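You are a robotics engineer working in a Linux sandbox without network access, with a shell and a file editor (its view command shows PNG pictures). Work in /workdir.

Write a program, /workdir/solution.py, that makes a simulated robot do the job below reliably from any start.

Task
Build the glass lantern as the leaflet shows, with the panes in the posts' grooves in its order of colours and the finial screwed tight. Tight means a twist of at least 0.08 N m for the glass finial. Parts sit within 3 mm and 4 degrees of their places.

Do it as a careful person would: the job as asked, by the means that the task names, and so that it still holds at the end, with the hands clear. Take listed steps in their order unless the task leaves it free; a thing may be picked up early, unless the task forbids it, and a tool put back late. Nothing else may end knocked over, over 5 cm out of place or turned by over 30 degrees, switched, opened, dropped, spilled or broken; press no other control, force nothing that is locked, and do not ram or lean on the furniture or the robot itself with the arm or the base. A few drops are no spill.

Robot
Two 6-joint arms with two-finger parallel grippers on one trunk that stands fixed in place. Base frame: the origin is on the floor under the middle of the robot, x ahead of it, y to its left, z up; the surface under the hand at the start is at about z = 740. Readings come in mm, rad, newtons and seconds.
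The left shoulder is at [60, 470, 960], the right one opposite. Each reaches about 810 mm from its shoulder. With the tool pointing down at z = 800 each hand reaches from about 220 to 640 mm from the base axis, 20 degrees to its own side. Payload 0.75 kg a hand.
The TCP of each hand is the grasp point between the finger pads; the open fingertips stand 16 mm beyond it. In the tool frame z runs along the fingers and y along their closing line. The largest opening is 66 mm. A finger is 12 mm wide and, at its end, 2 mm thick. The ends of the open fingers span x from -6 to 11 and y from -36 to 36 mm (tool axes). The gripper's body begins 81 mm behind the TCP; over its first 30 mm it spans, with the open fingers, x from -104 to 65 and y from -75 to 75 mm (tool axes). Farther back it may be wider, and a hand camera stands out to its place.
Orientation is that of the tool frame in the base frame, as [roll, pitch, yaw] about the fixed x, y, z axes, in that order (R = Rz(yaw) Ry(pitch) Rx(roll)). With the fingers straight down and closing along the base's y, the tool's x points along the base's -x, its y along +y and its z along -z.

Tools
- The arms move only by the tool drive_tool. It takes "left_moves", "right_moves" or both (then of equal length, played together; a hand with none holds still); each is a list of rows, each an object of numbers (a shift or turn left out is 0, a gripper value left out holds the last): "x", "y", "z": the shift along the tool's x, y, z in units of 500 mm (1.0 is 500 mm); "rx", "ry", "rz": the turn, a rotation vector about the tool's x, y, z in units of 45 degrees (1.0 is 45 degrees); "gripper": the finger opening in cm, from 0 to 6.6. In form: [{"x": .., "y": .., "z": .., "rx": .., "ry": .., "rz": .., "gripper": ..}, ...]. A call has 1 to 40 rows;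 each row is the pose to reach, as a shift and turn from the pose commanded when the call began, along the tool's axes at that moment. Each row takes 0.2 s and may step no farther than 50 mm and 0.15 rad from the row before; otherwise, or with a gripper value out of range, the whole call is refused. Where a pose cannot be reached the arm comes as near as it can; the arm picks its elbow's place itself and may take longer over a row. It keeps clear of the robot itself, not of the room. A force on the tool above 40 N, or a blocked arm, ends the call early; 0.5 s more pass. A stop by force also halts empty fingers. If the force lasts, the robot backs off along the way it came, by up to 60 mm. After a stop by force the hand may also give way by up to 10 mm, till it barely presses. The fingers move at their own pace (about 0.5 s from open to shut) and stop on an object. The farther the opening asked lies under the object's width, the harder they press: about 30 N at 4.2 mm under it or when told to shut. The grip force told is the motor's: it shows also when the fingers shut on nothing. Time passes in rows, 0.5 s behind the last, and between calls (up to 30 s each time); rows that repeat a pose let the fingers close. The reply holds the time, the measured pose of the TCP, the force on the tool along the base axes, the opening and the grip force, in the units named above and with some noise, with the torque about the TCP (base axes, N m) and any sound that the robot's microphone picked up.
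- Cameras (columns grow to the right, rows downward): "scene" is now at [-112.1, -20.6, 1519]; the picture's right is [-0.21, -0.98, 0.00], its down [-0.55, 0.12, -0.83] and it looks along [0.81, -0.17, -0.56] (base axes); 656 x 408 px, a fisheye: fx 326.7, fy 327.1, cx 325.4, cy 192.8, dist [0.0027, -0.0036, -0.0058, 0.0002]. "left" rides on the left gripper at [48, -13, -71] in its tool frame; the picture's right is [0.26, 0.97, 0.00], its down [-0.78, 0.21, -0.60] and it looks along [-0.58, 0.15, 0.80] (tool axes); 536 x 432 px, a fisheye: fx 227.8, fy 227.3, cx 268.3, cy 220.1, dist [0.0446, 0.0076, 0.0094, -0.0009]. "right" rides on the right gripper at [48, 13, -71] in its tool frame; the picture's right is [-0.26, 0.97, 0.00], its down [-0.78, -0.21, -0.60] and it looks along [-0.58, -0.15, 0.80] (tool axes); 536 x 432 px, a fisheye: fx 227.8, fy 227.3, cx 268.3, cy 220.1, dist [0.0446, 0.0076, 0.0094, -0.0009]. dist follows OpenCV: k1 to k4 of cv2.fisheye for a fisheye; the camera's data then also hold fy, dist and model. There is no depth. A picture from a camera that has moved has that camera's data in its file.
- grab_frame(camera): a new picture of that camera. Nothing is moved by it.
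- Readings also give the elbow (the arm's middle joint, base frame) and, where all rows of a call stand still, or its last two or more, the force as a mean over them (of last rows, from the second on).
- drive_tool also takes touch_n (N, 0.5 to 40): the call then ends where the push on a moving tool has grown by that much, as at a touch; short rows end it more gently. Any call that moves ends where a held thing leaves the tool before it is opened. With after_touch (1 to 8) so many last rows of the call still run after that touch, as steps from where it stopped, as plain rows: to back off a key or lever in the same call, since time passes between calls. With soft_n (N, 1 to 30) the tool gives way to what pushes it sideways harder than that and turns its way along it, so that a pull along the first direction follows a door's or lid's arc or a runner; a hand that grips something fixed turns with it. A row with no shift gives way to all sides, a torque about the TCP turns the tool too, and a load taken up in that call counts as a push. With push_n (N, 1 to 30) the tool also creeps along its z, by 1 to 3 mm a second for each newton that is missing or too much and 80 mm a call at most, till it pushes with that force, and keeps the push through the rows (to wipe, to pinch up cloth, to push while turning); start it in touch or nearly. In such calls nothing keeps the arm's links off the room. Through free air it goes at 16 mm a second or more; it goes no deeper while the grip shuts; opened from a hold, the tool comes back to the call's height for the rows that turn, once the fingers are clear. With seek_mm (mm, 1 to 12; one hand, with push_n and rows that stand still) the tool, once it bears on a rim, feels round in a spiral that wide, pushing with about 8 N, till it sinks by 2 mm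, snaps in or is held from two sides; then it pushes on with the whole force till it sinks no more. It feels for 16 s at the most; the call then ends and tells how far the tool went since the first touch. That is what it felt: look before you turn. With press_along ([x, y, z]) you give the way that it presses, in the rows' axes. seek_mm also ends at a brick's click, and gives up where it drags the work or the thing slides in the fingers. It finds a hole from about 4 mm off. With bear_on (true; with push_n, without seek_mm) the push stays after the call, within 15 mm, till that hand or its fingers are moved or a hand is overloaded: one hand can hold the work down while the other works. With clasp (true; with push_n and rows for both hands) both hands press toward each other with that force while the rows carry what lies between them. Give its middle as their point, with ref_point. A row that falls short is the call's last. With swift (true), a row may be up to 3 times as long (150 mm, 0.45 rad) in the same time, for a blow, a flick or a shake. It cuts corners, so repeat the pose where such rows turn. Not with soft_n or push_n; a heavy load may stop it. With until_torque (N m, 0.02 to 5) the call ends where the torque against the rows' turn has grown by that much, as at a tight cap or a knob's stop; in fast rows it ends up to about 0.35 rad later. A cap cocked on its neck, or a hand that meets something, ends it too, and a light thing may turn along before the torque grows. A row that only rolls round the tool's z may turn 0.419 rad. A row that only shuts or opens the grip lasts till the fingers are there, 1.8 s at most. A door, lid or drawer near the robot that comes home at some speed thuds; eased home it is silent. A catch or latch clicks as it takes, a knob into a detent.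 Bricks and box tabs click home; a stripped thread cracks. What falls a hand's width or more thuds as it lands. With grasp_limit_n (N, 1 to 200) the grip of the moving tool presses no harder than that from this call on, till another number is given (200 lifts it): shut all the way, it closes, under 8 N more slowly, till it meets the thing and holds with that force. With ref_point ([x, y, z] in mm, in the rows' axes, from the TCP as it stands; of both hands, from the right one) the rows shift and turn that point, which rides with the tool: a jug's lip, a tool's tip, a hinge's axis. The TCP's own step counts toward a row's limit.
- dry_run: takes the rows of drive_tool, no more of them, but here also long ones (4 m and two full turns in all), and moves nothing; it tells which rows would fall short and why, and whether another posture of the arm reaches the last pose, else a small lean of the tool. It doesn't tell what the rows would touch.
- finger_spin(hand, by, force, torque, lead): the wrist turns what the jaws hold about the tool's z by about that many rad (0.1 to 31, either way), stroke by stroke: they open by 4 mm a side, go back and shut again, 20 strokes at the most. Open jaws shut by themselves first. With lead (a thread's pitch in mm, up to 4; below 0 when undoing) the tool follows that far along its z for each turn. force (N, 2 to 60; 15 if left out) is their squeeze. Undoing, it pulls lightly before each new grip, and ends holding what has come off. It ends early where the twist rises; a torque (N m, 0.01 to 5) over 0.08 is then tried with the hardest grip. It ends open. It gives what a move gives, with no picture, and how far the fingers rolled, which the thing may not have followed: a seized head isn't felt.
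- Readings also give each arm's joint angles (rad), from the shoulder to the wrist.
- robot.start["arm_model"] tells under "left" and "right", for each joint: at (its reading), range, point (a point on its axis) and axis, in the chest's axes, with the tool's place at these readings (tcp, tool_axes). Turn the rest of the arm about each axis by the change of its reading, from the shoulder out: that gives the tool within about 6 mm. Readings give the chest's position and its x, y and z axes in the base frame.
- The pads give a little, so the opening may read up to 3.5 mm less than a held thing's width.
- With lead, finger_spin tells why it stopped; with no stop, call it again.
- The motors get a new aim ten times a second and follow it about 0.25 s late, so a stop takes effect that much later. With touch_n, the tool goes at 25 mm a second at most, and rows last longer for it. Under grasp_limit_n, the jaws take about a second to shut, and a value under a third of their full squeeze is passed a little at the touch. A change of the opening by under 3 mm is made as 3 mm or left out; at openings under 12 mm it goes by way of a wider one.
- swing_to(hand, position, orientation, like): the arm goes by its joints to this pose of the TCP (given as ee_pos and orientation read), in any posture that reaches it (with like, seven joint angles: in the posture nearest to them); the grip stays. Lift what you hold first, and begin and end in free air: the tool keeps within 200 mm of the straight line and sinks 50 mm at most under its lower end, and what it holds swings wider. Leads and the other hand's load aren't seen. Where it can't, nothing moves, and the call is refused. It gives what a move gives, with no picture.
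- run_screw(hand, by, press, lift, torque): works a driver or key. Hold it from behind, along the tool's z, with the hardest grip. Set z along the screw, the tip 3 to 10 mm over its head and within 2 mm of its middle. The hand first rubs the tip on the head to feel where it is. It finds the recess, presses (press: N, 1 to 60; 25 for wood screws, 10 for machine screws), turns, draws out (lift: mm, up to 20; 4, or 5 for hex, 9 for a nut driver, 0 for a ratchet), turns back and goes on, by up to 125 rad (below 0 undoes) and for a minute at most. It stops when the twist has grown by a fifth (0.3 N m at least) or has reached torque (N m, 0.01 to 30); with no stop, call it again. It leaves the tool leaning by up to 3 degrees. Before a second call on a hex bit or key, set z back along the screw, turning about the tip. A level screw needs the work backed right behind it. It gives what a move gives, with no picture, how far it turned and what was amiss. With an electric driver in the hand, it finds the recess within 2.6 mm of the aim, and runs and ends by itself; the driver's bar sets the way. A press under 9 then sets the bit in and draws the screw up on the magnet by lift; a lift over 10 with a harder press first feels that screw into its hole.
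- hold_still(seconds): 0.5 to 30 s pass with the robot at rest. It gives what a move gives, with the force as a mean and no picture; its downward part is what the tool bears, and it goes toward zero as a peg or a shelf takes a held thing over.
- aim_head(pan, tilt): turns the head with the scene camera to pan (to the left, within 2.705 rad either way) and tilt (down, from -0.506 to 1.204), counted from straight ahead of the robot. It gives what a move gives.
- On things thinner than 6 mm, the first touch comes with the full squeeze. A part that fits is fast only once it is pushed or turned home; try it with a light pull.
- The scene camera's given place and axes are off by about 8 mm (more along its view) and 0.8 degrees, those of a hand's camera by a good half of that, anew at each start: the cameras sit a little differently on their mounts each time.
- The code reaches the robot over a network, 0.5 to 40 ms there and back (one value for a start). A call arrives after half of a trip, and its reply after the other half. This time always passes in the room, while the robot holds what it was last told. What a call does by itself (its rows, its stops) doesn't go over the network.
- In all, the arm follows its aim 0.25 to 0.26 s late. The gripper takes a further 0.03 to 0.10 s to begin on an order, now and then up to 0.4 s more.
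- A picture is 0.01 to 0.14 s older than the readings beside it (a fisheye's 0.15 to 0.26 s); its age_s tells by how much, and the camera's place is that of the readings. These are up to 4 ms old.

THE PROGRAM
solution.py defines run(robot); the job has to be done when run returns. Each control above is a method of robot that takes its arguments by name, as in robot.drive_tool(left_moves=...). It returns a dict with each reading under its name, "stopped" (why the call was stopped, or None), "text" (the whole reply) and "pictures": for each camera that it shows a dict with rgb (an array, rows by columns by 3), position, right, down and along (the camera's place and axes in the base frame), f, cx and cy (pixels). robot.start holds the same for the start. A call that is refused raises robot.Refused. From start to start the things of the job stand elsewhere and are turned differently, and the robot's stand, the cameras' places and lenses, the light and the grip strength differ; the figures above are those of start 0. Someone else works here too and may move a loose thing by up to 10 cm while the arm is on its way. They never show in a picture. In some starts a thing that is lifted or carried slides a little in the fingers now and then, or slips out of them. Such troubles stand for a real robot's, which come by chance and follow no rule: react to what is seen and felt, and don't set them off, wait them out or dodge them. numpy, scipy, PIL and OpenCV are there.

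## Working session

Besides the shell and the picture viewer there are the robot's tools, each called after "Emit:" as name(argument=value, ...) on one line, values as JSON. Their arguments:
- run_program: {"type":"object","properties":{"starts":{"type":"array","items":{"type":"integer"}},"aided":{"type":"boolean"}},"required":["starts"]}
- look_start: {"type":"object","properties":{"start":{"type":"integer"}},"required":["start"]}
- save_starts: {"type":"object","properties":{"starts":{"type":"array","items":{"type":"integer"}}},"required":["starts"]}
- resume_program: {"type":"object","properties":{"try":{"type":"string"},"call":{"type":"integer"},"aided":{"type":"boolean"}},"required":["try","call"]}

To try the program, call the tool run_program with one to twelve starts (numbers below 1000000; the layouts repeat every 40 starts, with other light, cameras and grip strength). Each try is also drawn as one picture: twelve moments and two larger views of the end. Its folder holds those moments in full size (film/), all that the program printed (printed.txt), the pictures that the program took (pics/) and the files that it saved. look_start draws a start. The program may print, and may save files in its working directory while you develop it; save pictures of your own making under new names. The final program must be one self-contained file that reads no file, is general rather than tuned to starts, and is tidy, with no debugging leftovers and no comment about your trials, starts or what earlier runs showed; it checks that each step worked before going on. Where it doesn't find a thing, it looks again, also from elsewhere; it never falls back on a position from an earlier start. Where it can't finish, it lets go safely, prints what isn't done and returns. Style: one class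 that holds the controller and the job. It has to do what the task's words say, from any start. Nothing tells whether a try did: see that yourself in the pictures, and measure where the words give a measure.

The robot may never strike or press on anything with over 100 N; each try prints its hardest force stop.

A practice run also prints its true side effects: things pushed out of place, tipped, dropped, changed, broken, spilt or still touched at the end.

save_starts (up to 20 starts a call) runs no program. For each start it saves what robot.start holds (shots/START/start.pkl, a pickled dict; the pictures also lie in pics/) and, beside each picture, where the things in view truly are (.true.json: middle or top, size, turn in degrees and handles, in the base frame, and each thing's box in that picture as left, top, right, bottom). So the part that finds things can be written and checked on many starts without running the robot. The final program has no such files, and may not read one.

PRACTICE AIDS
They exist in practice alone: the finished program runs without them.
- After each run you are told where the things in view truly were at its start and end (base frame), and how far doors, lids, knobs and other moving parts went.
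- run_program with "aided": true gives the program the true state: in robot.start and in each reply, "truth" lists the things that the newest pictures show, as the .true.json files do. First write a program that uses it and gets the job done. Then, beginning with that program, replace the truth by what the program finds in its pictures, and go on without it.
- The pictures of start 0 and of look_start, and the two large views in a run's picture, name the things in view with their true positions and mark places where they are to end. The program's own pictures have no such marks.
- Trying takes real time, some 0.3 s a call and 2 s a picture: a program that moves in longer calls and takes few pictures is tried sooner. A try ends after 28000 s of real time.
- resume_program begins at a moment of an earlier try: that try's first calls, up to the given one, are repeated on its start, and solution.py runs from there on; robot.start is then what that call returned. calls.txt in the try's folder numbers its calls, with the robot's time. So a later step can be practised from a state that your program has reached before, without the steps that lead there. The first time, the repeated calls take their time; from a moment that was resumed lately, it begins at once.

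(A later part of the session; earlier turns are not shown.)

```bash
cd /workdir; cat src/d_move* src/g_handle*
```

```text
    # ------------------------------------------------------------------ moving

    def angles(self, hand, tool=None):
        """True joint angles: the present ones, or those for a tool pose."""
        if tool is None:
            return self.joints[hand] + self.nodes[f"{hand} arm"].offset
        return inverse(hand, inv(self.pose(f"{hand} shoulder")) @ tool)

    def tool_at(self, hand, q):
        return self.pose(f"{hand} shoulder") @ forward(hand, q)[0]

    def tool(self, hand):
        return self.pose(f"{hand} tool")

    def send(self, hand, commands, grip=None, **options):
        """Plays commanded joint angles as rows.  Tells if they ended at a touch that was waited for."""
        back = inv(forward(hand, self.aim[hand])[0])
        rows = []
        for q in commands:
            step = untwist(back @ forward(hand, q)[0]) / np.repeat((500, np.pi / 4), 3)
            rows.append(dict(zip(("x", "y", "z", "rx", "ry", "rz"), step.tolist())))
            if grip is not None:
                rows[-1]["gripper"] = float(grip) / 10
        stop = self.play(hand, rows, commands[-1], **options)
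        if stop and not ("touch_n" in options and "left the tool" not in stop):
            raise Setback(stop)
        return bool(stop)

    def play(self, hand, rows, end, **options):
        stop = self.take(self.robot.drive_tool(**{f"{hand}_moves": rows}, **options))["stopped"]
        self.aim[hand] = self.joints[hand] if stop else end
        return stop

    def roll(self, hand, angle, step, **options):
        """Turns the wrist alone toward an angle, counted clockwise from above.  Tells if a twist stopped it."""
        sign = -SIDE[hand]
        turn = np.clip(angle - sign * self.aim[hand][5], -36 * step, 36 * step)
        turns = np.r_[np.linspace(0, turn, 2 + int(abs(turn) / step))[1:], turn, turn]
        rows = [{"rz": float(t / (np.pi / 4))} for t in turns]
        stop = self.play(hand, rows, self.aim[hand] + sign * turn * np.eye(6)[5], **options)
        if stop and "torque" not in stop:
            raise Setback(stop)
        return bool(stop)

    def drive(self, hand, path, grip=None, free=True, pace=40.0, **options):
        """Follows true joint angles, leading each joint by as much as it sticks.  Tells if no touch ended that."""
        offset = self.nodes[f"{hand} arm"].offset
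        at = before = self.joints[hand]
        commands = [self.aim[hand]]
        for q in path:
            change = q - offset - at
            goal = np.where(np.abs(change) > 0.0008, q - offset - SAG + STICK * np.sign(change), commands[-1])
            at = np.where(np.abs(change) > 0.0008, q - offset, at)
            last, count = commands[-1], 1
            while True:
                tools = [forward(hand, last + (goal - last) * i / count)[0] for i in range(count + 1)]
                steps = np.array([untwist(inv(a) @ b) for a, b in zip(tools, tools[1:])])
                need = (np.linalg.norm(steps.reshape(-1, 2, 3), axis=2) / (pace, 0.135)).max()
                if need <= 1:
                    break
                count = max(count + 1, int(count * need))
            commands += [last + (goal - last) * (i + 1) / count for i in range(count)]
        commands = commands[1:] + commands[-1:]
        for start in range(0, len(commands), 40):
            if self.send(hand, commands[start:start + 40], grip, **options):
                return False
        if free:
            gain = np.clip(0.45 + 5 * np.abs(at - before).max(), 0, 1)
            self.aim[hand] = commands[-1] + gain * (self.joints[hand] - at)
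        return True

    def line(self, hand, start, end, step=20.0):
        """Joint angles along a straight line between two tool poses."""
        shift = untwist(inv(start) @ end)
        count = int(max(np.linalg.norm(shift[:3]) / step, np.linalg.norm(shift[3:]) / 0.1)) + 1
        return [self.angles(hand, start @ twist(shift * (i + 1) / count)) for i in range(count)]

    def pushing(self, hand, tool, point, force):
        """The pose to aim at for the soft arm to push with this force at this point while the tool stays."""
        q = self.angles(hand, tool)
        _, points, axes = forward(hand, q)
        return self.tool_at(hand, q + np.cross(axes, point - points) @ force / STIFFNESS)

    def slide(self, hand, end, step=20.0, **options):
        self.drive(hand, self.line(hand, self.tool(hand), end, step), **options)

    def grip(self, hand, opening, **options):
        self.send(hand, [self.aim[hand]] * 3, opening, **options)
        return self.opening[hand]

    def room(self, hand, without=()):
        """The parts that an arm must keep off, and the one that it holds."""
        held = self.family(f"{hand} tool")[1:]
        names = self.parts(list(without) + held)
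        cloud = np.concatenate([np.zeros((1, 3))] + [carry(self.pose(n), self.nodes[n].shape.cloud) for n in names])
        load = [placed(body, self.between(f"{hand} tool", n)) for n in self.parts() if n in held
                for body in self.nodes[n].shape.solids]
        return SimpleNamespace(cloud=cloud, load=load)

    def clearance(self, hand, q, cloud, bodies):
        """Least distance of bodies on the tool, and of the arm itself, from points and from the table."""
        tool, points, _ = forward(hand, q)
        shoulder = self.pose(f"{hand} shoulder")
        tool, points = shoulder @ tool, carry(shoulder, points)
        near, least = carry(inv(tool), cloud), 60.0
        for body in bodies:
            within = near[((near > body.corners.min(0) - least) & (near < body.corners.max(0) + least)).all(1)]
            if len(within):
                least = min(least, (within @ body.faces[:, :3].T + body.faces[:, 3]).max(1).min())
            least = min(least, (body.corners @ tool[2, :3]).min() + tool[2, 3] - TABLE + 4)
        for a, b in ((points[2], points[3]), (points[3], tool[:3, 3] - 120 * tool[:3, 2])):
            t = np.clip((cloud - a) @ (b - a) / ((b - a) @ (b - a)), 0, 1)
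            least = min(least, np.linalg.norm(cloud - a - t[:, None] * (b - a), axis=1).min() - 55, b[2] - TABLE - 55)
        return least

    def travel(self, hand, end, grip=None):
        """Goes to a tool pose through free air: straight in the joints, or else over the top."""
        room, start = self.room(hand), self.angles(hand)
        low, high = np.array([JOINT_LOW, JOINT_HIGH]) + self.nodes[f"{hand} arm"].offset
        goal = np.clip(self.angles(hand, end), low, high)
        bodies = gripper_solids(hand, self.opening[hand]) + room.load
        needed = min(20, *(self.clearance(hand, q, room.cloud, bodies) - 3 for q in (start, goal)))

        def raised(q, height):
            return np.clip(self.angles(hand, upright(z=height) @ self.tool_at(hand, q)), low, high)

        def drawn_in(q, share):
            return q + share * (self.angles(hand, self.parking(hand)) - q) * (0, 1, 1, 0, 0, 0)

        routes = [[]] + [[raised(start, h), raised(goal, h)] for h in (30, 60, 100, 150)]
        routes += [[raised(start, h), drawn_in(raised(start, h), 0.7), drawn_in(raised(goal, h), 0.7), raised(goal, h)]
                   for h in (60, 150)]
        best, best_gap = None, -np.inf
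        for route in routes:
            stops = [start, *route, goal]
            gap = min(self.clearance(hand, a + (b - a) * t, room.cloud, bodies) for a, b in zip(stops, stops[1:])
                      for t in np.linspace(0, 1, 3 + int(np.abs(b - a).max() / 0.05)))
            if gap > best_gap:
                best, best_gap = stops, gap
            if gap >= needed:
                break
        if best_gap < min(needed, 5):
            raise Setback("there is no free way for the arm")
        self.drive(hand, best[1:], grip)

    def rise_clear(self, hand):
        """Draws the hand straight up until it is free."""
        room = self.room(hand)
        bodies = gripper_solids(hand, self.opening[hand]) + room.load
        for height in range(20, 160, 15):
            end = upright(z=height) @ self.tool(hand)
            if self.clearance(hand, self.angles(hand, end), room.cloud, bodies) > 12:
                break
        self.slide(hand, end, 6)

    def parking(self, hand):
        return upright(260, 470 * SIDE[hand], 1050, -0.87 * SIDE[hand]) @ leaning(0.7)

    def park(self, hand):
        self.travel(hand, self.parking(hand))

    def unfold(self):
        """Takes both arms aside, out of the head's sight."""
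        for hand in SIDE:
            self.aim[hand] = self.joints[hand] - SAG
            self.drive(hand, [self.angles(hand, self.parking(hand))], OPEN)
        self.take(self.robot.aim_head(pan=0.0, tilt=0.87))

    # ------------------------------------------------------------------ handling

    def is_parked(self, hand):
        return np.linalg.norm((self.tool(hand) - self.parking(hand))[:3, 3]) < 80

    def call_in(self, hand):
        """Makes way for a hand."""
        for other in SIDE:
            if other != hand and not self.is_parked(other):
                self.park(other)

    def take_hold(self, plan):
        """Brings the fingers to a part as planned, by sight, and closes them on it."""
        hand, name, options = plan.hand, plan.name, plan.options

        def goal(height):
            return upright(z=height) @ self.pose(name) @ plan.grasp

        self.call_in(hand)
        self.travel(hand, goal(35) @ upright(z=-50), options.opening)
        view = self.find(hand, name)
        if name in POSTS and not self.is_fallen(name) and self.read_grooves([view], name):
            raise Setback(f"the grooves of {name} face another way")
        self.slide(hand, goal(32), 10)
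        self.find(hand, name)
        self.slide(hand, goal(0), 10)
        for _ in range(3):
            self.find(hand, name)
            if np.abs((self.tool(hand) - goal(0))[:3, 3]).max() < 1.5:
                break
            self.slide(hand, goal(0))
        self.note("pick", name, untwist(inv(goal(0)) @ self.tool(hand)))
        if np.abs((self.tool(hand) - goal(0))[:3, 3]).max() > 8:
            raise Setback(f"the hand does not get to the {name}")
        if options.width:
            self.clasp(hand, name, options.width)

    def clasp(self, hand, name, width):
        self.grip(hand, 0)
        self.note("width", self.opening[hand], self.reading[f"{hand}_grip_force"])
        if not width - 4 < self.opening[hand] < width + 2:
            raise Setback(f"the fingers did not close on the {name}")

    def lift(self, plan):
        """Lifts the part between the fingers clear, unless it is in the air already."""
        hand, name, node = plan.hand, plan.name, self.nodes[plan.name]
        if not self.held:
            height = 125 if name in PANES and node.parent != "pane stand" else 35
            if node.parent != "plinth":
                node.origin = node.parent, node.pose
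            self.held = plan
            self.seated.discard(name)
            self.attach(name, f"{hand} tool")
            self.slacken(name, 1.0)
            self.slide(hand, upright(z=height) @ self.tool(hand), 5)
            self.check_hold(hand, name, 1.5)

    def note(self, *a):
        pass

    def check_hold(self, hand, name, play):
        """Measures a part in the hand, where it may have slid by about so much."""
        self.slacken(name, play)
        self.find(hand, name)

    def steer(self, hand, name, poses, step=1.5, forces=None, **options):
        """Moves the held part through these poses, pushing at its foot with a force at each."""
        tools = [pose @ self.between(name, f"{hand} tool") for pose in poses]
        if forces is not None:
            tools = [self.pushing(hand, tool, pose[:3, 3], force) for tool, pose, force in zip(tools, poses, forces)]
        tools.insert(0, self.tool(hand))
        return self.drive(hand, [q for a, b in zip(tools, tools[1:]) for q in self.line(hand, a, b, step)], **options)

    def bring(self, hand, name, pose):
        self.travel(hand, pose @ self.between(name, f"{hand} tool"))
        self.check_hold(hand, name, 0.7)

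    def release(self, plan, parent):
        """Lets go of a part that stands on the table or the parent, and draws the hand away."""
        self.attach(plan.name, parent)
        self.held = None
        self.grip(plan.hand, plan.options.opening)
        self.loosen(plan.name, (1, 1, 1.5, 0.02, 0.02, 0.02))
        self.slide(plan.hand, upright(z=35) @ self.tool(plan.hand), 6)

    def ground(self, name):
        """Takes in that a part rests on the table."""
        x, y, yaw = *self.pose(name)[:2, 3], heading(self.pose(name))
        self.observe(None, name, upright(x, y, TABLE, yaw), (1e3, 1e3, 0.2, 0.001, 0.001, 1e3))

    def set_down(self, plan):
        """Carries a part to another place on the table."""
        hand, name = plan.hand, plan.name
        self.lift(plan)
        self.bring(hand, name, upright(z=25) @ plan.seat)
        self.steer(hand, name, [upright(z=4) @ plan.seat], 10)
        self.steer(hand, name, [upright(z=-3) @ plan.seat], free=False)
        self.release(plan, None)
        self.moves[name] += 1
        self.nodes[name].visited.append(plan.seat)
        if self.is_fallen(name):
            self.recover()
        else:
            self.ground(name)
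            self.find(hand, name)

    def put_back(self):
        """Returns the part in the hand, if any, to where it came from."""
        if plan := self.held:
            parent, pose = self.nodes[plan.name].origin
            self.travel(plan.hand, upright(z=30) @ self.pose(parent) @ pose @ self.between(plan.name, f"{plan.hand} tool"))
            self.look(plan.hand, plan.name)
            self.steer(plan.hand, plan.name, [self.pose(parent) @ pose], 3, free=False, touch_n=8)
            self.release(plan, parent)

    def drag(self, plan):
        """Slides the pane stand over the table: pulled by a pane, or pushed with the fingertips."""
        hand, name = plan.hand, plan.name
        if not self.moves[name]:
            self.nodes["stand's home"].pose = self.pose(name)
        self.moves[name] += 1
        self.attach(name, f"{hand} tool")
        try:
            if not self.steer(hand, name, [plan.seat], 4, free=False, touch_n=25):
                raise Setback("the pane stand does not slide")
        finally:
            self.attach(name, None)
            self.loosen(name, (5, 5, 5, 0.03, 0.03, 0.08))
            self.ground(name)
        self.grip(hand, plan.options.opening)
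        self.slide(hand, upright(z=15) @ self.tool(hand) @ upright(z=-50), 8)
        self.find(hand, name)

    def watch(self, hand, name, play):
        """Measures a held part against the lantern, which may have been nudged."""
        self.loosen("plinth", np.multiply(play, (1, 1, 0, 0, 0, 0.01)))
        self.slacken(name, play)
        if name == "roof":
            self.look("left" if hand == "right" else "right", name, *POSTS)
        self.find(hand, name)

    def miss(self, name, seat):
        """How far a part is from its seat in the plinth's frame: shift and turn."""
        return untwist(inv(seat) @ self.between("plinth", name))

    def dock(self, hand, name, seat, fit, corner):
        """Sets the held part in a close fit.  Tells whether it went in.

        It is tipped so that one corner dips first, and that corner is stroked against the wall
        of the fit, a little lower each time, until the rest drops in too."""
        way, down = np.array([np.cos(corner), np.sin(corner), 0]), np.array([0, 0, -1.0])

        def at(aside, dip, share=1.0):
            turn = share * fit.tilt * np.cross((0, 0, 1), way)
            height = fit.depth + share * fit.tilt * fit.radius - dip
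            return self.pose("plinth") @ seat @ frame(aside * way + (0, 0, height), turn)

        for dip in (-9, -3):
            self.steer(hand, name, [at(fit.off, dip)], 8)
            self.watch(hand, name, 0.1)
        self.note("dock", name, untwist(inv(at(fit.off, -3)) @ self.pose(name)))
        push = fit.push * (self.pose("plinth") @ seat)[:3, :3] @ way
        strokes = [stroke for dip in (1.0, 2.2, 3.4, 4.6)
                   for stroke in ((at(fit.off, dip), 0 * push), (at(fit.on, dip), push))]
        poses, forces = zip(*strokes, (at(fit.on / 2, 6), push + down))
        self.steer(hand, name, poses, 2.0, forces, free=False)
        self.note("swept", self.miss(name, seat))
        self.watch(hand, name, 1.0)
        miss = self.miss(name, seat)
        self.note("seen", miss)
        if miss[2] > fit.depth - fit.caught or np.hypot(*miss[:2]) > 5:
            return False
        poses = [at(0, min(fit.depth, 6), 0), at(0, fit.depth, 0)]
        self.steer(hand, name, poses, 2.0, [0.5 * down, 2.5 * down], free=False)
        self.note("home", self.miss(name, seat))
        return self.miss(name, seat)[2] < 3

    def thread(self, hand, name, seat, side):
        """Feeds the held pane into the grooves of two posts and down.  Tells whether it went in.

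        The posts rock in their sockets.  One lower corner goes down between them and finds the first
        groove by a sideways wiggle; that post is pushed out till the other corner can follow."""
        top, half = POST_LENGTH - TENON, PANE_WIDTH / 2
        posts = [n for n in POSTS if abs((inv(seat) @ self.nodes[n].pose)[1, 3]) < SOCKET]

        def go(*stops, step=1.5, **options):
            """Moves the leading corner through stops (out, aside, dip, lean); tells how far the posts are spread."""
            self.steer(hand, name, [self.pose("plinth") @ seat @ frame((side * out, aside, top - dip), (0, side * lean, 0))
                                    @ upright(-side * half) for out, aside, dip, lean in stops], step, **options)
            self.slacken(name, (0.5, 0.3, 0.5, 0.25, 0.8, 0.25))
            for post in posts:
                self.loosen(post, (0.2, 0.2, 0, 0.015, 0.015, 0.015))
            view = self.look(hand, name, *posts)
            tops = np.array([(inv(seat) @ self.nodes[n].pose @ upright(z=POST_LENGTH))[0, 3] for n in posts])
            self.note("go", stops[-1], self.miss(name, seat), tops, [view.seen[n] for n in (name, *posts)])
            return np.ptp(tops) - 2 * SOCKET

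        go((28, 0, -8, 0.2), step=8)
        go((28, 0, 8, 0.2), step=4)
        go((35, 0, 8, 0.2), (36, 3, 8, 0.2), (37, -3, 8, 0.2), (37, 3, 8, 0.2), (38, 0, 8, 0.2), (44, 0, 8, 0.17))
        go((45, 0, 9, 0), (half, 0, 11, 0))
        for reach in (3, 4, 5):
            if go((half, reach, 13, 0), (half, -reach, 15, 0), (half, reach, 17, 0), (half, 0, 20, 0)) < 3.3:
                break
        if go((half, 0, 65, 0), step=4, touch_n=12) > 6 or self.miss(name, seat)[2] > 65:
            return False
        poses = self.pose("plinth") @ seat @ upright(z=(7, 0))
        self.steer(hand, name, poses, 3, [(0, 0, 0), (0, 0, -2.0)], free=False, touch_n=12)
        self.note("home", self.miss(name, seat))
        return self.miss(name, seat)[2] < 15

    def settle(self, plan):
        """Lets go of a part in its seat and checks it there, from farther back if the fingers hide it."""
        hand, name = plan.hand, plan.name
        self.release(plan, "plinth")
        if not self.look(hand, name).seen[name]:
            self.slacken(name, (1, 1, 4, 1, 1, 1))
            self.slide(hand, upright(z=15) @ self.tool(hand) @ upright(z=-45))
            self.find(hand, name)
        miss = self.miss(name, plan.seat)
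        self.note("seated", name, miss)
        if miss[2] > 3 or np.hypot(*miss[:2]) > 4 or np.hypot(*miss[3:5]) > 0.06:
            raise Setback(f"the {name} is not in its seat")
        self.seated.add(name)
        self.reset(name, "plinth", plan.seat, (0.7, 0.7, 0.3, 0.015, 0.015, 0.02))
        if name in POSTS:
            self.moves[name, self.socket(name)] += 1
            if not self.nodes[name].notches.any():
                self.read_grooves(self.look_round(*self.pose(name)[:2, 3], (-0.7, 0, 0.7)), name)

    def insert(self, plan):
        """Sets the tea light, a post or the roof in its seat."""
        hand, name, seat = plan.hand, plan.name, plan.seat
        fit = FITS["post" if name in POSTS else name]
        self.lift(plan)
        self.bring(hand, name, self.pose("plinth") @ seat @ upright(z=fit.depth + 25))
        corners = np.arange(0.5, 4) * QUARTER
        turns = fit.tilt * np.c_[-np.sin(corners), np.cos(corners), 0 * corners]
        ease = self.ease(hand, self.pose("plinth") @ seat @ frame((0, 0, fit.depth), turns) @ plan.grasp)
        for corner in np.tile(corners[np.argsort(-ease)[:2]], 3):
            if self.dock(hand, name, seat, fit, corner):
                return self.settle(plan)
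            self.slide(hand, upright(z=12) @ self.tool(hand), 4)
            self.check_hold(hand, name, 0.7)
        raise Setback(f"the {name} does not go in")

    def glaze(self, plan):
        """Sets a pane between two posts."""
        hand, name, seat = plan.hand, plan.name, plan.seat
        above, sides = seat @ upright(z=POST_LENGTH - TENON + 25), np.array([1, -1])
        self.lift(plan)
        self.bring(hand, name, self.pose("plinth") @ above)
        ease = self.ease(hand, self.pose("plinth") @ seat @ frame((0, 0, 125), np.outer(sides, (0, 0.2, 0))) @ plan.grasp)
        for side in np.tile(sides[np.argsort(-ease)], 2):
            self.note("side", side)
            self.straighten_posts()
            if self.thread(hand, name, seat, side):
                self.straighten_posts()
                return self.settle(plan)
            self.steer(hand, name, [self.pose("plinth") @ above], 6)
        raise Setback(f"the {self.nodes[name].colour} pane does not go in")

    def straighten_posts(self):
        """Takes in that the posts right themselves when let be."""
        for name in POSTS:
            self.reset(name, "plinth", POST_SEATS[self.socket(name)], (0.5, 0.5, 0.2, 0.008, 0.008, 0.02))

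    def finial_offset(self, hand):
        """Measures how far the finial is from its home on the roof."""
        self.loosen("roof", (0.5, 0.5, 0.3, 0.003, 0.003, 0.01))
        self.slacken("finial", (0.3, 0.3, 0.7, 0.4, 0.4, 0))
        self.find(hand, "roof", "finial")
        offset = self.between("roof", "finial")[:3, 3] - (0, 0, FINIAL_HOME)
        self.note("finial", offset, self.between("plinth", "roof")[:3, 3])
        return offset

    def screw(self, hand, step):
        """Bears lightly on the finial and turns it by one stroke.  Tells if the twist stopped that."""
        tool = self.tool(hand)
        self.slide(hand, self.pushing(hand, tool, tool[:3, 3], (0, 0, -3.0)), free=False)
        return self.roll(hand, STROKE, step, until_torque=TWIST)

    def start_thread(self, plan):
        """Sets the finial on the stud and turns it, and lets go only when it has taken."""
        hand, name = plan.hand, plan.name

        def lower(height, step, **options):
            pose = self.pose("roof") @ upright(z=FINIAL_HOME + height, yaw=heading(self.between("roof", name)))
            self.steer(hand, name, [pose], step, **options)
            return self.finial_offset(hand)

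        self.lift(plan)
        self.bring(hand, name, self.pose("plinth") @ plan.seat @ upright(z=35))
        self.roll(hand, -STROKE, 0.4)
        for _ in range(4):
            for height in (28, THREAD + 10, THREAD + 4):
                lower(height, 4)
            if np.hypot(*lower(THREAD - 1, 1, free=False)[:2]) < 2.5:
                self.screw(hand, 0.16)
                offset = self.finial_offset(hand)
                if np.hypot(*offset[:2]) < 2 and offset[2] < THREAD + 0.5:
                    self.attach(name, "roof")
                    self.held = None
                    return self.tighten(plan)
                self.roll(hand, -STROKE, 0.16)
        raise Setback("the finial does not take the thread")

    def tighten(self, plan):
        """Screws the finial on until the twist stops two strokes running, the second a slow one."""
        hand, name, stops = plan.hand, plan.name, 0
        for _ in range(14):
            self.grip(hand, plan.options.opening)
            self.roll(hand, -STROKE, 0.4)
            for _ in range(2):
                self.finial_offset(hand)
                yaw = heading(self.tool(hand) @ inv(plan.options.poses[0]))
                goal = upright(*self.pose(name)[:3, 3], yaw) @ plan.options.poses[0]
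                if np.abs((self.tool(hand) - goal)[:3, 3]).max() < 1.5:
                    break
                self.slide(hand, goal)
            self.clasp(hand, name, plan.options.width)
            stops = stops + 1 if self.screw(hand, 0.04 if stops else 0.16) else 0
            self.loosen("plinth", (0.3, 0.3, 0, 0, 0, 0.04 if stops else 0.003))
            if stops == 2:
                self.release(plan, "roof")
                if self.finial_offset(hand)[2] > 2.5:
                    raise Setback("the finial is stuck above its seat")
                return self.seated.add(name)
        raise Setback("the finial does not get tight")
```

```bash
cd /workdir; cat src/e_plan* src/h_job*
```

```text
    # ------------------------------------------------------------------ planning

    def ease(self, hand, tools, rise=0.0):
        """How far within the joints' ranges each tool pose is, also if raised.  Half a unit is plenty."""
        back = inv(self.pose(f"{hand} shoulder"))
        q = np.array([inverse(hand, back @ upright(z=z) @ tools) for z in {0.0, rise}]) - self.nodes[f"{hand} arm"].offset
        ease = (np.minimum(q - JOINT_LOW, JOINT_HIGH - q) * (3, 4, 0.82, 3, 1.5, 3)).min((0, -1))
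        clear = ((tools[..., 0, :] @ BULK.T > BODY_FRONT) | (tools[..., 2, :] @ BULK.T > BODY_TOP)).all(-1)
        return np.where(is_poised(tools) & clear, np.minimum(ease, 0.55), -1)

    def options(self, name):
        """The grasps that suit a part as it lies.  For a fallen one the hand should lean little, now and once it stands."""
        kind = self.nodes[name].kind
        if not self.is_fallen(name):
            return self.grasps[kind]
        every = self.grasps[f"fallen {kind}"]
        poses = every.poses[is_poised(self.pose(name) @ every.poses)]
        cost = np.square((self.pose(name) @ poses)[:, 2, :2]) @ (0.4, 2)
        cost += 0.3 * np.square(np.minimum(poses[:, 2, 2], 0) + 1)
        return SimpleNamespace(poses=poses, cost=cost, width=every.width, opening=every.opening)

    def rate_grasps(self, hand, name, seats, rise, options=None):
        """How good each grasp is for taking a part from where it is to each of the seats; -1 if out of reach."""
        options = options or self.options(name)
        return worth(np.minimum(self.ease(hand, self.pose(name) @ options.poses, 35),
                                self.ease(hand, seats[..., None, :, :] @ options.poses, rise)), options)

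    def plan(self, name, seats, rise, finish=None, base=None, bonus=0.0, options=None, without=(), hands=tuple(SIDE)):
        """The best hand, grasp and seat (on the base) with room for the gripper at both ends; None if there is none."""
        options, places = options or self.options(name), self.pose(base) @ seats
        if not len(seats) * len(options.poses):
            return None
        scores = np.array([self.rate_grasps(hand, name, places, rise, options) for hand in hands])
        turns = Rotation.from_matrix(places[:, :3, :3] @ self.pose(name)[:3, :3].T).magnitude()
        merit = np.where(scores > -1, scores + (bonus - 0.01 * turns)[:, None], -np.inf)
        cloud = self.room("left", [*without, *([] if self.is_fallen(name) else self.family(name))]).cloud

        def has_room(hand, tool):
            return self.clearance(hand, self.angles(hand, tool), cloud, gripper_solids(hand, options.opening)) > 4

        for _ in range(400):
            i, j, k = np.unravel_index(merit.argmax(), merit.shape)
            hand, grasp = hands[i], options.poses[k]
            if merit[i, j, k] == -np.inf:
                break
            if not has_room(hand, self.pose(name) @ grasp):
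                merit[i, :, k] = -np.inf
            elif has_room(hand, places[j] @ grasp):
                return SimpleNamespace(name=name, hand=hand, grasp=grasp, options=options, seat=seats[j],
                                       finish=finish, score=scores[i, j, k], merit=merit[i, j, k])
            merit[i, j, k] = -np.inf
        return None

    def gap(self, name, places, other, poses):
        """How far apart two parts would be in these poses, taken as boxes."""
        def beyond(m, own, far):
            return (np.abs(m[..., :3, 3]) - own.half - np.abs(m[..., :3, :3]) @ far.half).max(-1)

        own, far = self.nodes[name].shape, self.nodes[other].shape
        m = inv(places @ own.middle) @ poses @ far.middle
        return np.maximum(beyond(m, own, far), beyond(inv(m), far, own))

    def gaps(self, name, places, others):
        return np.min([self.gap(name, places, n, self.pose(n)) for n in others], 0)

    def on_table(self, name, places):
        model = self.nodes[name].shape
        corners = carry(places @ model.middle, grid(*np.outer(model.half, (-1, 1))))
        return (corners[..., 0] > np.polyval(self.front, corners[..., 1])).all(1)

    def rate_sites(self):
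        """Places for the plinth, the present one first, and what speaks against each for posts and finial."""
        x, y, yaw = grid(np.arange(290, 420, 12), np.arange(-120, 80, 12), np.arange(9) * QUARTER / 9).T
        sites = upright(x, y, TABLE, yaw)
        free = self.on_table("plinth", sites) & (self.gaps("plinth", sites, ["post stand"]) > 18)
        sites = np.r_[[self.pose("plinth")], sites[free]]
        posts = [loss(self.rate_grasps("left", name, sites[:, None] @ POST_SEATS, 35).max(-1)) for name in POSTS]
        total = 0.5 * np.min([sum(posts[i][:, k] for i, k in enumerate(order)) for order in permutations(range(4))], 0)
        screwing = {hand: loss(self.ease(hand, sites @ upright(z=205) @ leaning(0), 30)) for hand in SIDE}
        total += 3 * np.minimum(*screwing.values()) + 0.4 * screwing["left" if self.pose("finial")[1, 3] > 0 else "right"]
        total[1:] += 0.06 * 3 ** self.moves["plinth"]
        total[1:] += 0.08 * sum(self.gaps("plinth", sites[1:], [n]) < 15 for n in LOOSE if self.nodes[n].parent is None)
        return sites, total

    def rate_stand_places(self):
        """Places for the pane stand, the present one first, and what speaks against each for the parts behind it.

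        It is moved mainly along its length, so that a push on its end can take it back."""
        stand, home = self.pose("pane stand"), self.pose("stand's home")

        def hindrance(name):
            plan = self.plan(name, self.pose(name)[None], 35, without=PANES if name == "finial" else ())
            return 2 * min(plan.score + 0.1 if plan else -0.9, 0) ** 2

        behind = [n for n in SMALL if self.nodes[n].parent is None and self.pose(n)[0, 3] > home[0, 3]
                  and self.gaps("pane stand", stand, [n]) < 120 and hindrance(n) > 0.02]
        towards = np.sign((inv(home) @ (SHOULDER[0], -SHOULDER[1], TABLE, 1))[:2])
        length, across, turn = grid((0, 60, 100, 140, 180), (-33, -17, 0, 17, 33), (-0.28, 0, 0.28)).T
        places = home @ upright(yaw=turn) @ upright(length * towards[0], across * towards[1])
        free = self.on_table("pane stand", places) & (self.gaps("pane stand", places, ["post stand"]) > 15)
        places = np.r_[[stand], places[free]]
        total = np.linalg.norm((places - stand)[:, :2, ::3] * (0.3, 0.0004), axis=1).sum(1)
        total[1:] += 0.08 * 3 ** self.moves["pane stand"]
        for i, place in enumerate(places):
            with self.imagine("pane stand", place):
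                total[i] += sum(map(hindrance, behind))
        return places, total

    def choose_layout(self):
        """Where the pane stand and the plinth should be for the arms to reach all that they need."""
        (sites, by_site), (places, by_place), options = self.rate_sites(), self.rate_stand_places(), self.grasps["pane"]
        slots = np.array([self.nodes[self.pane(colour)].pose for colour in AROUND])
        tools = sites[:, None, None] @ PANE_SEATS[:, None] @ options.poses
        fitting = self.ease("right", tools, 125).reshape(len(sites), 4, 2, -1)
        site_free = self.gaps("plinth", sites, ["pane stand"]) > 12
        totals = by_place[:, None] + by_site
        for total, place in zip(totals, places):
            taking = self.ease("right", place @ slots[:, None] @ options.poses, 35)
            panes = [loss(worth(np.minimum(ease, fitting), options).max((2, 3))) for ease in taking]
            total += np.min([sum(panes[i][:, (i + k) % 4] for i in range(4)) for k in range(4)], 0)
            back = place @ upright((inv(place) @ self.pose("stand's home"))[0, 3])
            gaps = np.minimum(*(self.gap("plinth", sites, "pane stand", m) for m in (place, back)))
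            place_free = self.gaps("pane stand", place, ["plinth"]) > 8
            total += 0.002 * np.maximum(50 - gaps, 0) + 99 * ~(site_free | place_free)
            total += 99 * (gaps < np.where(np.arange(len(sites)), 18, 8))
        i, k = np.unravel_index(totals.argmin(), totals.shape)
        return places[i], sites[k]

    def plan_lay_out(self):
        """The next move that sets the table up for building, if any."""
        stand = self.pose("pane stand")
        if not self.moves["pane stand"]:
            self.nodes["stand's home"].pose = stand
        goal, site = self.nodes["stand's goal"].pose, self.nodes["site"].pose = self.choose_layout()
        pull, move = not np.allclose(goal, stand), not np.allclose(site, self.pose("plinth"))
        plans = []
        for name in LOOSE:
            if self.nodes[name].parent is None and (
                    self.gaps("plinth", site, [name]) < (45 if name == "finial" else 15 if move else 0)
                    or pull and self.gaps("pane stand", goal, [name]) < 25):
                plans.append(self.plan_aside(name))
        if move and self.gaps("plinth", site, ["pane stand"]) > 12:
            plans.append(self.plan("plinth", site @ QUARTERS, 30, self.set_down))
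        if pull and self.gaps("pane stand", goal, ["plinth"]) > 8:
            slots = [self.nodes[n].pose for n in PANES]
            edges = np.array([m @ upright(yaw=np.pi * ((m[0, 3] > 0) == (m[0, 0] > 0))) for m in slots])
            plans.append(self.plan("pane stand", goal[None], 35, self.drag, options=held_at(self.grasps["pulling"], edges)))
        finial = None if move or pull else self.plan_loose("finial")
        if finial and finial.finish == self.set_down and finial.score > 0.25:
            plans.append(finial)
        return next(filter(None, plans), None)

    def plan_return(self):
        """A push that takes the pane stand back to where it stood, if it is far from there."""
        way = untwist(self.between("pane stand", "stand's home"))
        if not 0 < self.moves["pane stand"] < 6 or np.hypot(*way[:2]) < 42 or abs(way[0]) < 15:
            return None
        end = upright(yaw=np.pi * (way[0] < 0)) @ upright(-108)
        place = self.pose("pane stand") @ upright(way[0], np.clip(way[1], *np.multiply((-0.12, 0.12), abs(way[0]))))
        return self.plan("pane stand", place[None], 35, self.drag, options=held_at(self.grasps["pushing"], end[None]))

    def free_places(self, name, tilt, step, headings):
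        """New places on the table for a part with this tilt, and a bonus for the room round each."""
        node = self.nodes[name]
        turns = np.arange(headings) * 2 * np.pi / headings
        x, y, yaw = grid(np.arange(280, 510, step), np.arange(-400, 401, step), turns).T
        places = upright(x, y, 0, yaw) @ resting(node.shape, 0, tilt)
        gaps = np.minimum(self.gaps(name, places, [*self.parts([name]), *PLACES]), self.gaps(name, places, ["site"]) - 45)
        new = np.all([np.linalg.norm((places - m)[:, :2, 3], axis=1) > 30 for m in (self.pose(name), *node.visited)], 0)
        free = self.on_table(name, upright(-15) @ places) & (gaps > 20) & new
        return places[free], 0.003 * np.minimum(gaps[free], 50)

    def plan_relay(self, name, places, bonus, onward):
        """Sets a part down at the best of these places from where there is an onward plan."""
        for _ in range(60):
            if not (plan := self.plan(name, places, 30, self.set_down, bonus=bonus)):
                break
            with self.imagine(name, plan.seat):
                if onward():
                    return plan
            others = np.abs(places - plan.seat)[:, :, 2:].max((1, 2)) > 1e-6
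            places, bonus = places[others], bonus[others]
        return None

    def plan_aside(self, name, least=-9.0):
        """Takes a loose part to a new, free place from where a hand can go on with it, with at least this score."""
        (places, bonus), taking = self.free_places(name, 0, 25, 4), self.grasps[name]
        fitting, use, users = self.grasps["screwing"] if name == "finial" else taking, -1, []
        for hand in SIDE:
            there = self.ease(hand, self.pose("site") @ SEATS[name][:, None] @ fitting.poses, 30).max(0)
            direct = worth(np.minimum(self.ease(hand, places[:, None] @ fitting.poses, 35), there), fitting)
            relayed = worth(np.minimum(self.ease(hand, places[:, None] @ taking.poses, 35), there.max()), taking)
            use = np.maximum(use, np.maximum(direct.max(1), relayed.max(1) - 0.4))
            users += [hand] * bool(there.max() > 0.03)
        good = (use > least) & bool(users)
        plan = self.plan_relay(name, places[good], (use + bonus)[good],
                               lambda: self.plan(name, self.pose(name)[None], 35, hands=users))
        return plan or self.plan_lay(name, places[good])

    def plan_lay(self, name, goals, options=None):
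        """Lays a fallen part on its side, turned so that a hand can stand it up at one of the goals from there."""
        if not (self.is_fallen(name) and len(goals)):
            return None
        model, (places, bonus) = self.nodes[name].shape, self.free_places(name, QUARTER, 40, 12)
        with self.imagine(name, resting(model, 0, QUARTER)):
            raising = options or self.options(name)
        use = [np.minimum(self.ease(hand, places[:, None] @ raising.poses, 35),
                          self.ease(hand, goals[:, None] @ raising.poses, 35).max(0)) for hand in SIDE]
        bonus += worth(np.max(use, 0), raising).max(1)
        x, y, z = self.pose(name)[2, :3]
        rolls = self.random.integers(12, size=len(places)) if z < -0.85 else np.rint(np.arctan2(y, -x) * 6 / np.pi)
        places = places @ upright(yaw=rolls * np.pi / 6)
        return self.plan_relay(name, places, bonus, lambda: self.plan(name, goals, 35, options=options))

    def plan_loose(self, name):
        """Fits the tea light, the roof or the finial, by way of a better place if need be."""
        finish, options = (self.start_thread, self.grasps["screwing"]) if name == "finial" else (self.insert, None)
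        plan = self.plan(name, SEATS[name], 30, finish, "plinth", options=options)
        score = plan.score if plan else -1
        return (self.plan_aside(name, score + 0.12) if score < 0.2 else None) or plan

    def socket(self, post):
        return np.linalg.norm(POST_SEATS[:, :2, 3] - self.nodes[post].pose[:2, 3], axis=1).argmin()

    def is_fitted(self, post):
        return post in self.seated and abs(wrap(heading(self.nodes[post].pose) - self.socket(post) * QUARTER)) < 0.7

    def plan_post(self):
        """The post to move next: the hardest one of the best pairing of posts and sockets.

        A post may first be set in the wrong way round, to be taken anew.  One that bars the others changes its socket."""
        taken = {self.socket(n): n for n in POSTS if n in self.seated}
        waiting = tuple(n for n in POSTS if n not in self.seated)
        for name in waiting:
            if self.nodes[name].parent != "post stand":
                free = (np.delete(POST_SEATS, list(taken), 0)[:, None] @ QUARTERS).reshape(-1, 4, 4)
                options = self.grasps["raising" if self.is_fallen(name) else "post"]
                return (self.plan(name, free, 35, self.insert, "plinth", options=options)
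                        or self.plan_lay(name, self.pose("plinth") @ free, options))

        @cache
        def plan_for(name, k, without=()):
            seats, bonus = POST_SEATS[k] @ QUARTERS, np.array([0, -0.5, -0.65, -0.5])
            if taken.get(k) == name:
                bonus[np.einsum("kij,ij->k", seats, self.nodes[name].pose).argmax()] = -np.inf
            return self.plan(name, seats, 35, self.insert, "plinth", bonus, without=without)

        def cost(name, k):
            if taken.get(k) == name and self.is_fitted(name):
                return 0
            plan = plan_for(name, k, waiting)
            return 0.01 + loss(plan.merit) + 0.25 * self.is_fitted(name) + 0.2 * self.moves[name, k] if plan else 9

        pairings = sorted(permutations(range(4)), key=lambda order: sum(map(cost, POSTS, order)))
        for movers, order in product((waiting, taken.values()), pairings):
            pairs = [(n, k) for n, k in zip(POSTS, order) if n in movers and taken.get(k, n) == n and cost(n, k)]
            for pair in sorted(pairs, key=lambda pair: -cost(*pair)):
                if plan := plan_for(*pair):
                    return plan
        return None

    def pane(self, colour):
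        return next(name for name in PANES if self.nodes[name].colour == colour)

    def plan_pane(self):
        """The next pane in the leaflet's order.  The first one's side is chosen to suit them all."""
        def plan_for(colour, turn):
            seats = PANE_SEATS.reshape(4, 2, 4, 4)[(AROUND.index(colour) + turn) % 4]
            return self.plan(self.pane(colour), seats, 125, self.glaze, "plinth")

        def total(turn):
            return sum(loss(plan.score) if plan else 9 for plan in (plan_for(c, turn) for c in AROUND))

        if not self.seated & set(PANES):
            self.turn = min(range(4), key=total)
        return plan_for(next(c for c in FITTING if self.pane(c) not in self.seated), self.turn)

    def next_plan(self):
        """What to take next and what to do with it, in the leaflet's order; None if it is out of reach."""
        if all(self.nodes[n].parent == "post stand" for n in POSTS) and (plan := self.plan_lay_out()):
            return plan
        self.nodes["site"].pose = self.pose("plinth")
        if "tea light" not in self.seated:
            return self.plan_loose("tea light")
        if not all(map(self.is_fitted, POSTS)):
            return self.plan_post()
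        if not self.seated >= set(PANES):
            return self.plan_pane()
        if self.nodes["finial"].parent == "roof":
            return self.plan("finial", self.pose("finial")[None], 30, self.tighten, options=self.grasps["screwing"])
        finial = self.plan_loose("finial")
        if finial and finial.finish == self.set_down:
            return finial
        return self.plan_loose("roof") if "roof" not in self.seated else self.plan_return() or finial

    # ------------------------------------------------------------------ the job

    def clear_hands(self):
        """Takes both arms aside, with what they still hold."""
        plan = self.held
        if plan and self.grip(plan.hand, 0) < plan.options.width - 3:
            self.held, self.doubtful[plan.name] = None, (self.pose(plan.name)[:2, 3], [])
            self.note("DROP", plan.name, self.pose(plan.name)[:3, 3])
            self.reset(plan.name, *self.nodes[plan.name].origin, (2, 2, 0.5, 0.02, 0.02, 0.03))
        for hand in SIDE:
            if not self.is_parked(hand):
                if not (self.held and self.held.hand == hand):
                    self.grip(hand, min(self.opening[hand] + 20, OPEN))
                self.rise_clear(hand)
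                self.park(hand)

    def recover(self, anew=False):
        """Finds out where things are after a setback.  To begin anew, a part from the table is first put back."""
        self.clear_hands()
        if anew and self.held and self.nodes[self.held.name].origin[0] is None:
            name = self.held.name
            self.put_back()
            self.clear_hands()
            self.doubtful[name] = self.pose(name)[:2, 3], []
        self.review()

    def step(self):
        """Takes the next part and does with it what is planned."""
        plan = self.held or self.next_plan()
        if plan is None:
            raise Setback("the next part is out of reach")
        self.note("PLAN", plan.name, plan.finish.__name__, plan.hand, plan.score, np.arccos(np.clip(-plan.grasp[2, 2], -1, 1)), plan.seat[:3, 3])
        if not self.held:
            self.take_hold(plan)
        plan.finish(plan)

    def persist(self, action):
        """Does something, and tries again after setbacks.  Tells whether it got done."""
        for attempt in range(6):
            try:
                if attempt:
                    self.recover(anew=attempt > 1)
                action()
                return True
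            except (Setback, self.robot.Refused, np.linalg.LinAlgError) as trouble:
                self.note("SETBACK", trouble)
                print(f"Setback: {trouble}")
        return False

    def build(self):
        self.enter_parts()
        going = self.persist(self.unfold) and self.persist(self.survey)
        for _ in range(40):
            if going and "finial" not in self.seated:
                going = self.persist(self.step)
        self.persist(self.put_back)
        self.persist(self.clear_hands)
        missing = [n for n in ("tea light", *POSTS, *PANES, "roof", "finial") if n not in self.seated]
        print("Not done: " + ", ".join(missing) if missing else "The lantern is built.")
```

```bash
cd /workdir; cat src/f_find*; cat dev/dbg.py; cat dev/x12.py dev/x16.py dev/xc.py
```

```text
    # ------------------------------------------------------------------ finding

    def survey(self):
        """Finds the table's edge and all parts, and tells the panes' colours and the posts' grooves."""
        views = [self.picture("scene")]
        self.read_front(views[0])
        for name in LARGE:
            self.locate(name, views)
            self.match(views[0], self.family(name), 1.0)
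        views += [self.look(hand) for hand in SIDE]
        views.append(self.inspect("right", "pane stand", 0.0))
        self.read_colours(views)
        views += [self.inspect("left", "post stand", side) for side in (-0.7, 0.7)]
        for name in POSTS:
            self.read_grooves(views[-2:], name)
        for name in SMALL:
            self.locate(name, views)

    def report_votes(self, *a):
        pass

    def peer(self, hand, point, towards):
        """Looks down at a point on the table, roughly along a heading."""
        yaw, tilt, distance = grid(towards + np.linspace(-0.4, 0.4, 5), (0.3, 0.5, 0.7), (140, 180, 220)).T
        tools = upright(*point, TABLE + 100, yaw) @ leaning(tilt) @ upright(z=-distance)
        merit = self.ease(hand, tools) - 0.002 * distance - 0.3 * np.abs(yaw - towards) - 0.1 * tilt
        self.call_in(hand)
        self.travel(hand, tools[np.where(tools[:, 2, 3] > TABLE + 200, merit, -np.inf).argmax()])
        return self.look(hand, *[n for n in SMALL if self.nodes[n].found and self.nodes[n].parent is None])

    def look_round(self, x, y, sides):
        """Looks down at a point with the nearer hand, from this far round to each side."""
        hand = "left" if y > 0 else "right"
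        return [self.peer(hand, (x, y), np.arctan2(y - SIDE[hand] * SHOULDER[1], x - SHOULDER[0]) + side) for side in sides]

    def inspect(self, hand, name, side):
        """Looks at a stand from above its front, and from this far round to the side."""
        stand = self.pose(name)
        view = self.peer(hand, stand[:2, 3], wrap(heading(stand) - QUARTER, np.pi) + side)
        return self.confirm(view, name)

    def locate(self, name, views, near=None):
        """Searches for a part in these pictures, then in more from all over the table, till the find is beyond doubt.

        Near the place where it was lost it may also lie toppled or on another part, which takes a close look to tell."""
        node, peered = self.nodes[name], []
        spots = [near] * node.found + [(640, -170), (600, -320), (380, -200), (600, 200), (380, 200)]
        rests = RESTS.get(node.kind, ()) if node.found else ()
        while True:
            finds = [pose for rest in rests for pose in self.search(name, views, *rest, near)]
            finds += self.search(name, views) if name in LARGE + SMALL else []
            likeness = [self.likeness(name, views, pose) for pose in finds]
            self.report_search(name, finds, likeness)
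            pose, likeness = finds[np.argmax(likeness)], max(likeness)
            spot = (pose @ node.shape.middle)[:2, 3]
            close = any(np.linalg.norm(spot - other) < 40 for other in peered)
            if likeness > (1.2 if name in LARGE else 1.33) and (close or not rests) or not spots:
                break
            peered.append(spot if likeness > 1.1 and not close else spots.pop(0))
            views += self.look_round(*peered[-1], (-0.6, 0.6) if rests else (0,))
        if likeness < 1.1:
            raise Setback(f"the {name} cannot be found")
        self.reset(name, None, pose, (0, 0, 0.2, 0.001, 0.001, 0))
        self.cov[node.slot, node.slot] += self.drift(name, 12, 0.06)
        node.notches = np.zeros(4)
        for member in self.family(name):
            self.nodes[member].found = True

    def read_front(self, view):
        """The table's front edge as a line x(y): the middle one of the lines through its steps from dark to bright."""
        xs, ys = np.arange(170, 370, 2.0), np.arange(-400, 401, 40.0)
        at = pixels(view, project(view, carry(inv(view.pose), grid(xs, ys, (TABLE,)))))
        tone = view.rgb[at].mean(1).reshape(len(xs), -1)
        edge = xs[2:-2][(tone[4:] - tone[:-4]).argmax(0)]
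        slope = np.median((edge[10:] - edge[:-10]) / (ys[10:] - ys[:-10]))
        self.front = (slope, np.median(edge - slope * ys))

    def read_colours(self, views):
        votes = np.zeros((4, 4))
        for view, (i, name) in product(views, enumerate(PANES)):
            pose = inv(view.pose) @ self.pose(name)
            at = pixels(view, project(view, carry(pose, self.marks(view, [name], pose).paint["glass"])))
            votes[i] += [view.colours[colour][at].sum() for colour in AROUND]
        best = max(permutations(range(4)), key=lambda order: votes[range(4), order].sum())
        for name, k in zip(PANES, best):
            self.nodes[name].colour = AROUND[k]
        self.report_votes(votes)

    def read_grooves(self, views, name):
        """Turns a post's model so that its grooves lie where the top has shown notches so far.  Tells if it had to."""
        node = self.nodes[name]
        kept, notches, top = node.pose, node.notches, square(9, 9, POST_LENGTH)
        for view in views:
            best, pose = 0, None
            for quarter in QUARTERS:
                node.pose = kept @ quarter
                prior = inv(view.pose) @ self.pose(name)
                marks = self.marks(view, [name], prior)
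                fit = self.fit(view, marks, prior, self.doubt(view.camera, name))
                if fit and len(marks.points) * (fit.quality - 0.4) > best:
                    best, pose = len(marks.points) * (fit.quality - 0.4), prior @ twist(fit.shift) @ inv(quarter)
            if pose is None or hidden(view.pose[:3, 3], carry(view.pose @ pose, top), view.robot, 0).any():
                continue
            spots = np.r_[square(5.5, 5.5, POST_LENGTH)[None], carry(QUARTERS, square(0.7, 1, POST_LENGTH, 6.5))]
            tones = np.log(view.rgb[pixels(view, project(view, carry(pose, spots)))] + 10)
            notches += np.linalg.norm(tones[1:] - np.median(tones[0], axis=0), axis=2).mean(1) ** 0.5
        turn = (notches + np.roll(notches, -1)).argmax()
        self.note("grooves", name, notches * 10, turn)
        node.pose, node.notches = kept @ QUARTERS[turn], np.roll(notches, -turn)
        return turn > 0

    def confirm(self, view, *names):
        """Makes sure that a picture has shown these parts."""
        for name in names:
            if not view.seen[name]:
                self.doubtful[name] = self.pose(name)[:2, 3], [view]
                raise Setback(f"the {name} is not seen where it should be")
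        return view

    def find(self, hand, *names):
        """Measures parts with the hand's camera."""
        return self.confirm(self.look(hand, *names), *names)

    def review(self):
        """Looks the table over afresh, with both arms aside, and searches for what is not where it was."""
        loose = [n for n in self.parts() if self.nodes[n].parent is None]
        views = [self.look(camera, *loose) for camera in ("scene", *SIDE)]
        for name in self.parts():
            seen, doubtful = [view.seen.get(name) for view in views], name in self.doubtful
            near, more = self.doubtful.pop(name, (self.pose(name)[:2, 3], []))
            if name in loose:
                lost = doubtful or self.is_fallen(name) or seen.count(True) < seen.count(False)
            else:
                standing = name in self.seated or self.nodes[name].parent in TOOLS
                lost = doubtful and not standing and self.likeness(name, views, self.pose(name)) < 1.2
            if lost:
                self.locate(name, views + more, near)



import pickle, time, traceback
np.set_printoptions(precision=1, suppress=True, linewidth=200)
class Spy:
    def __init__(s, robot, b):
        s._r, s._b, s.start, s.Refused = robot, b, robot.start, robot.Refused
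    def __getattr__(s, n):
        def call(**kw):
            r = getattr(s._r, n)(**kw); b = s._b; b.calls += 1
            if 'truth' in r and r['truth']: b.truth = r['truth']
            if n == 'grab_frame': b.rgb = r['pictures'][kw['camera']]['rgb']; b.data = r['pictures'][kw['camera']]
            elif r.get('stopped') or any(k in kw for k in ('push_n','touch_n','lead','until_torque')) or any(w in r['text'] for w in ('short','ound','slid')):
                t = r['text']; b.say('REPLY', n, {k: v for k, v in kw.items() if 'moves' not in k}, r.get('stopped'), '|', ' '.join(l for l in t.split('\n') if not l.startswith(('clock','left_','right_','chest','head')))[:500])
            return r
        return call
class Dbg(LanternBuilder):
    def __init__(s, robot):
        s.calls = 0; s.f = open('dbg.txt', 'w'); s.n = 0; s.truth = []; s.notes = []
        super().__init__(Spy(robot, s))
    def say(s, *a): print(f'[{s.calls} {s.reading["clock"]:.0f}s]', *a, file=s.f, flush=True)
    def report(s, v, n, m, ft, seen):
        s.notes.append(f"{n} {len(m.points)} q{ft.quality:.2f} c{ft.colour:.2f} s{ft.surprise:.0f}{'' if seen else ' NO'}")
    def report_search(s, n, g, sc): s.say('search', n, *[f'({m[0,3]:.0f},{m[1,3]:.0f},{m[2,3]:.0f}) {l:.2f}' for m, l in zip(g, sc)])
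    def report_votes(s, v): s.say('votes', v.round().astype(int).tolist())
    def note(s, *a): s.say('NOTE', *[np.r_[x[:3], np.degrees(x[3:])] if isinstance(x, np.ndarray) and x.shape == (6,) else round(x, 2) if isinstance(x, float) else x for x in a], 'F', *[s.force(h) for h in SIDE if np.linalg.norm((s.tool(h) - s.parking(h))[:3, 3]) > 80])
    def picture(s, camera):
        v = super().picture(camera); v.data = s.data; s.n += 1; v.n = s.n
        v.before = pickle.dumps(dict(nodes={k: SimpleNamespace(**{**vars(n), 'shape': None}) for k, n in s.nodes.items()}, cov=s.cov, joints=s.joints, opening=s.opening))
        return v
    def look(s, camera, *w, **k):
        v = super().look(camera, *w, **k); s.show(v); return v
    def show(s, v):
        s.say('look', v.n, v.camera, ', '.join(s.notes)); s.notes = []
        pts = [project(v, carry(P, s.marks(v, [n], P).points)) for n in s.parts() for P in [s.between(v.camera, n)]]
        pickle.dump(dict(data=v.data, camera=v.camera, before=v.before, pts=np.concatenate(pts), truth=s.truth, poses={n: s.pose(n) for n in s.nodes}), open(f'v{v.n:03d}.pkl', 'wb'))
    def send(s, hand, commands, *a, **k):
        try: return super().send(hand, commands, *a, **k)
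        finally: s.log.append((s.calls, hand, commands[-1], s.joints[hand], s.reading[hand + '_ft_force'], s.reading[hand + '_wrist_torque'], s.opening[hand]))
    def rel(s, base, name):
        d = untwist(s.between(base, name)); return np.r_[d[:3], np.degrees(d[3:])]
    def tr(s, key):
        return [(t['centre'], t['yaw'], t['tilt']) for t in s.truth if key in t['name']]
    def force(s, h): return np.array(s.reading[h + '_ft_force'])
    def dump(s):
        pickle.dump({k: {a: SimpleNamespace(**{**vars(n), 'shape': None}) for a, n in v.items()} if k == 'nodes' else v for k, v in vars(s).items() if k not in ('robot', 'f', 'rgb', 'data', 'log', 'reading', 'dock', 'next_plan', 'doubtful', 'shapes', 'grasps')}, open(f'state{s.calls}.pkl', 'wb')); s.say('DUMP', s.calls)
    def step(s):
        if not s.held: s.dump()
        super().step()
    def load(s, path):
        vars(s).update(pickle.load(open('/workdir/runs/' + path, 'rb')))
        s.shapes, s.grasps = make_shapes(), make_grasps()
        for n, node in s.nodes.items():
            kind = PLACES.get(n) or (n if n in s.shapes else n.split()[0])
            node.kind = kind if kind in s.shapes else None; node.shape = s.shapes.get(kind); node.visited = getattr(node, 'visited', [])
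def run(robot):
    b = Dbg(robot); b.log = []
    try: job(b)
    except Exception: b.say(traceback.format_exc()); print(traceback.format_exc()[-120:])
    pickle.dump(b.log, open('log.pkl', 'wb'))
def job(b): b.build()
def job(b):
    b.load(RESUME); b.take(b.robot.start); b.doubtful = {}
    for _ in range(12):
        if 'finial' in b.seated or not b.persist(b.step): break
    b.persist(b.put_back); b.persist(b.clear_hands); b.look('scene')
def aim_at(h, p, dist, az, tilt):
    R = upright(yaw=az) @ leaning(tilt); return frame(np.array(p) - dist * R[:3, 2]) @ R
def azim(h, p): return np.arctan2(p[1] - 470 * SIDE[h], p[0] - 60)
def deg(d): return np.r_[d[:3], np.degrees(d[3:])]
def grooves(b, h):
    v = b.picture(h)
    for n in POSTS:
        base = b.nodes[n].pose.copy(); q = []
        for k in range(4):
            b.nodes[n].pose = base @ upright(yaw=k * QUARTER)
            pr = b.between(h, n); f = b.fit(v, b.marks(v, [n], pr), pr, b.doubt(h, n)); q.append(f.quality if f else 0)
        b.nodes[n].pose = base @ upright(yaw=int(np.argmax(q)) * QUARTER)
        b.say(n, np.round(np.array(q) * 100), b.pose(n)[:3, 3], np.degrees(heading(b.pose(n))))
    b.show(v)
```

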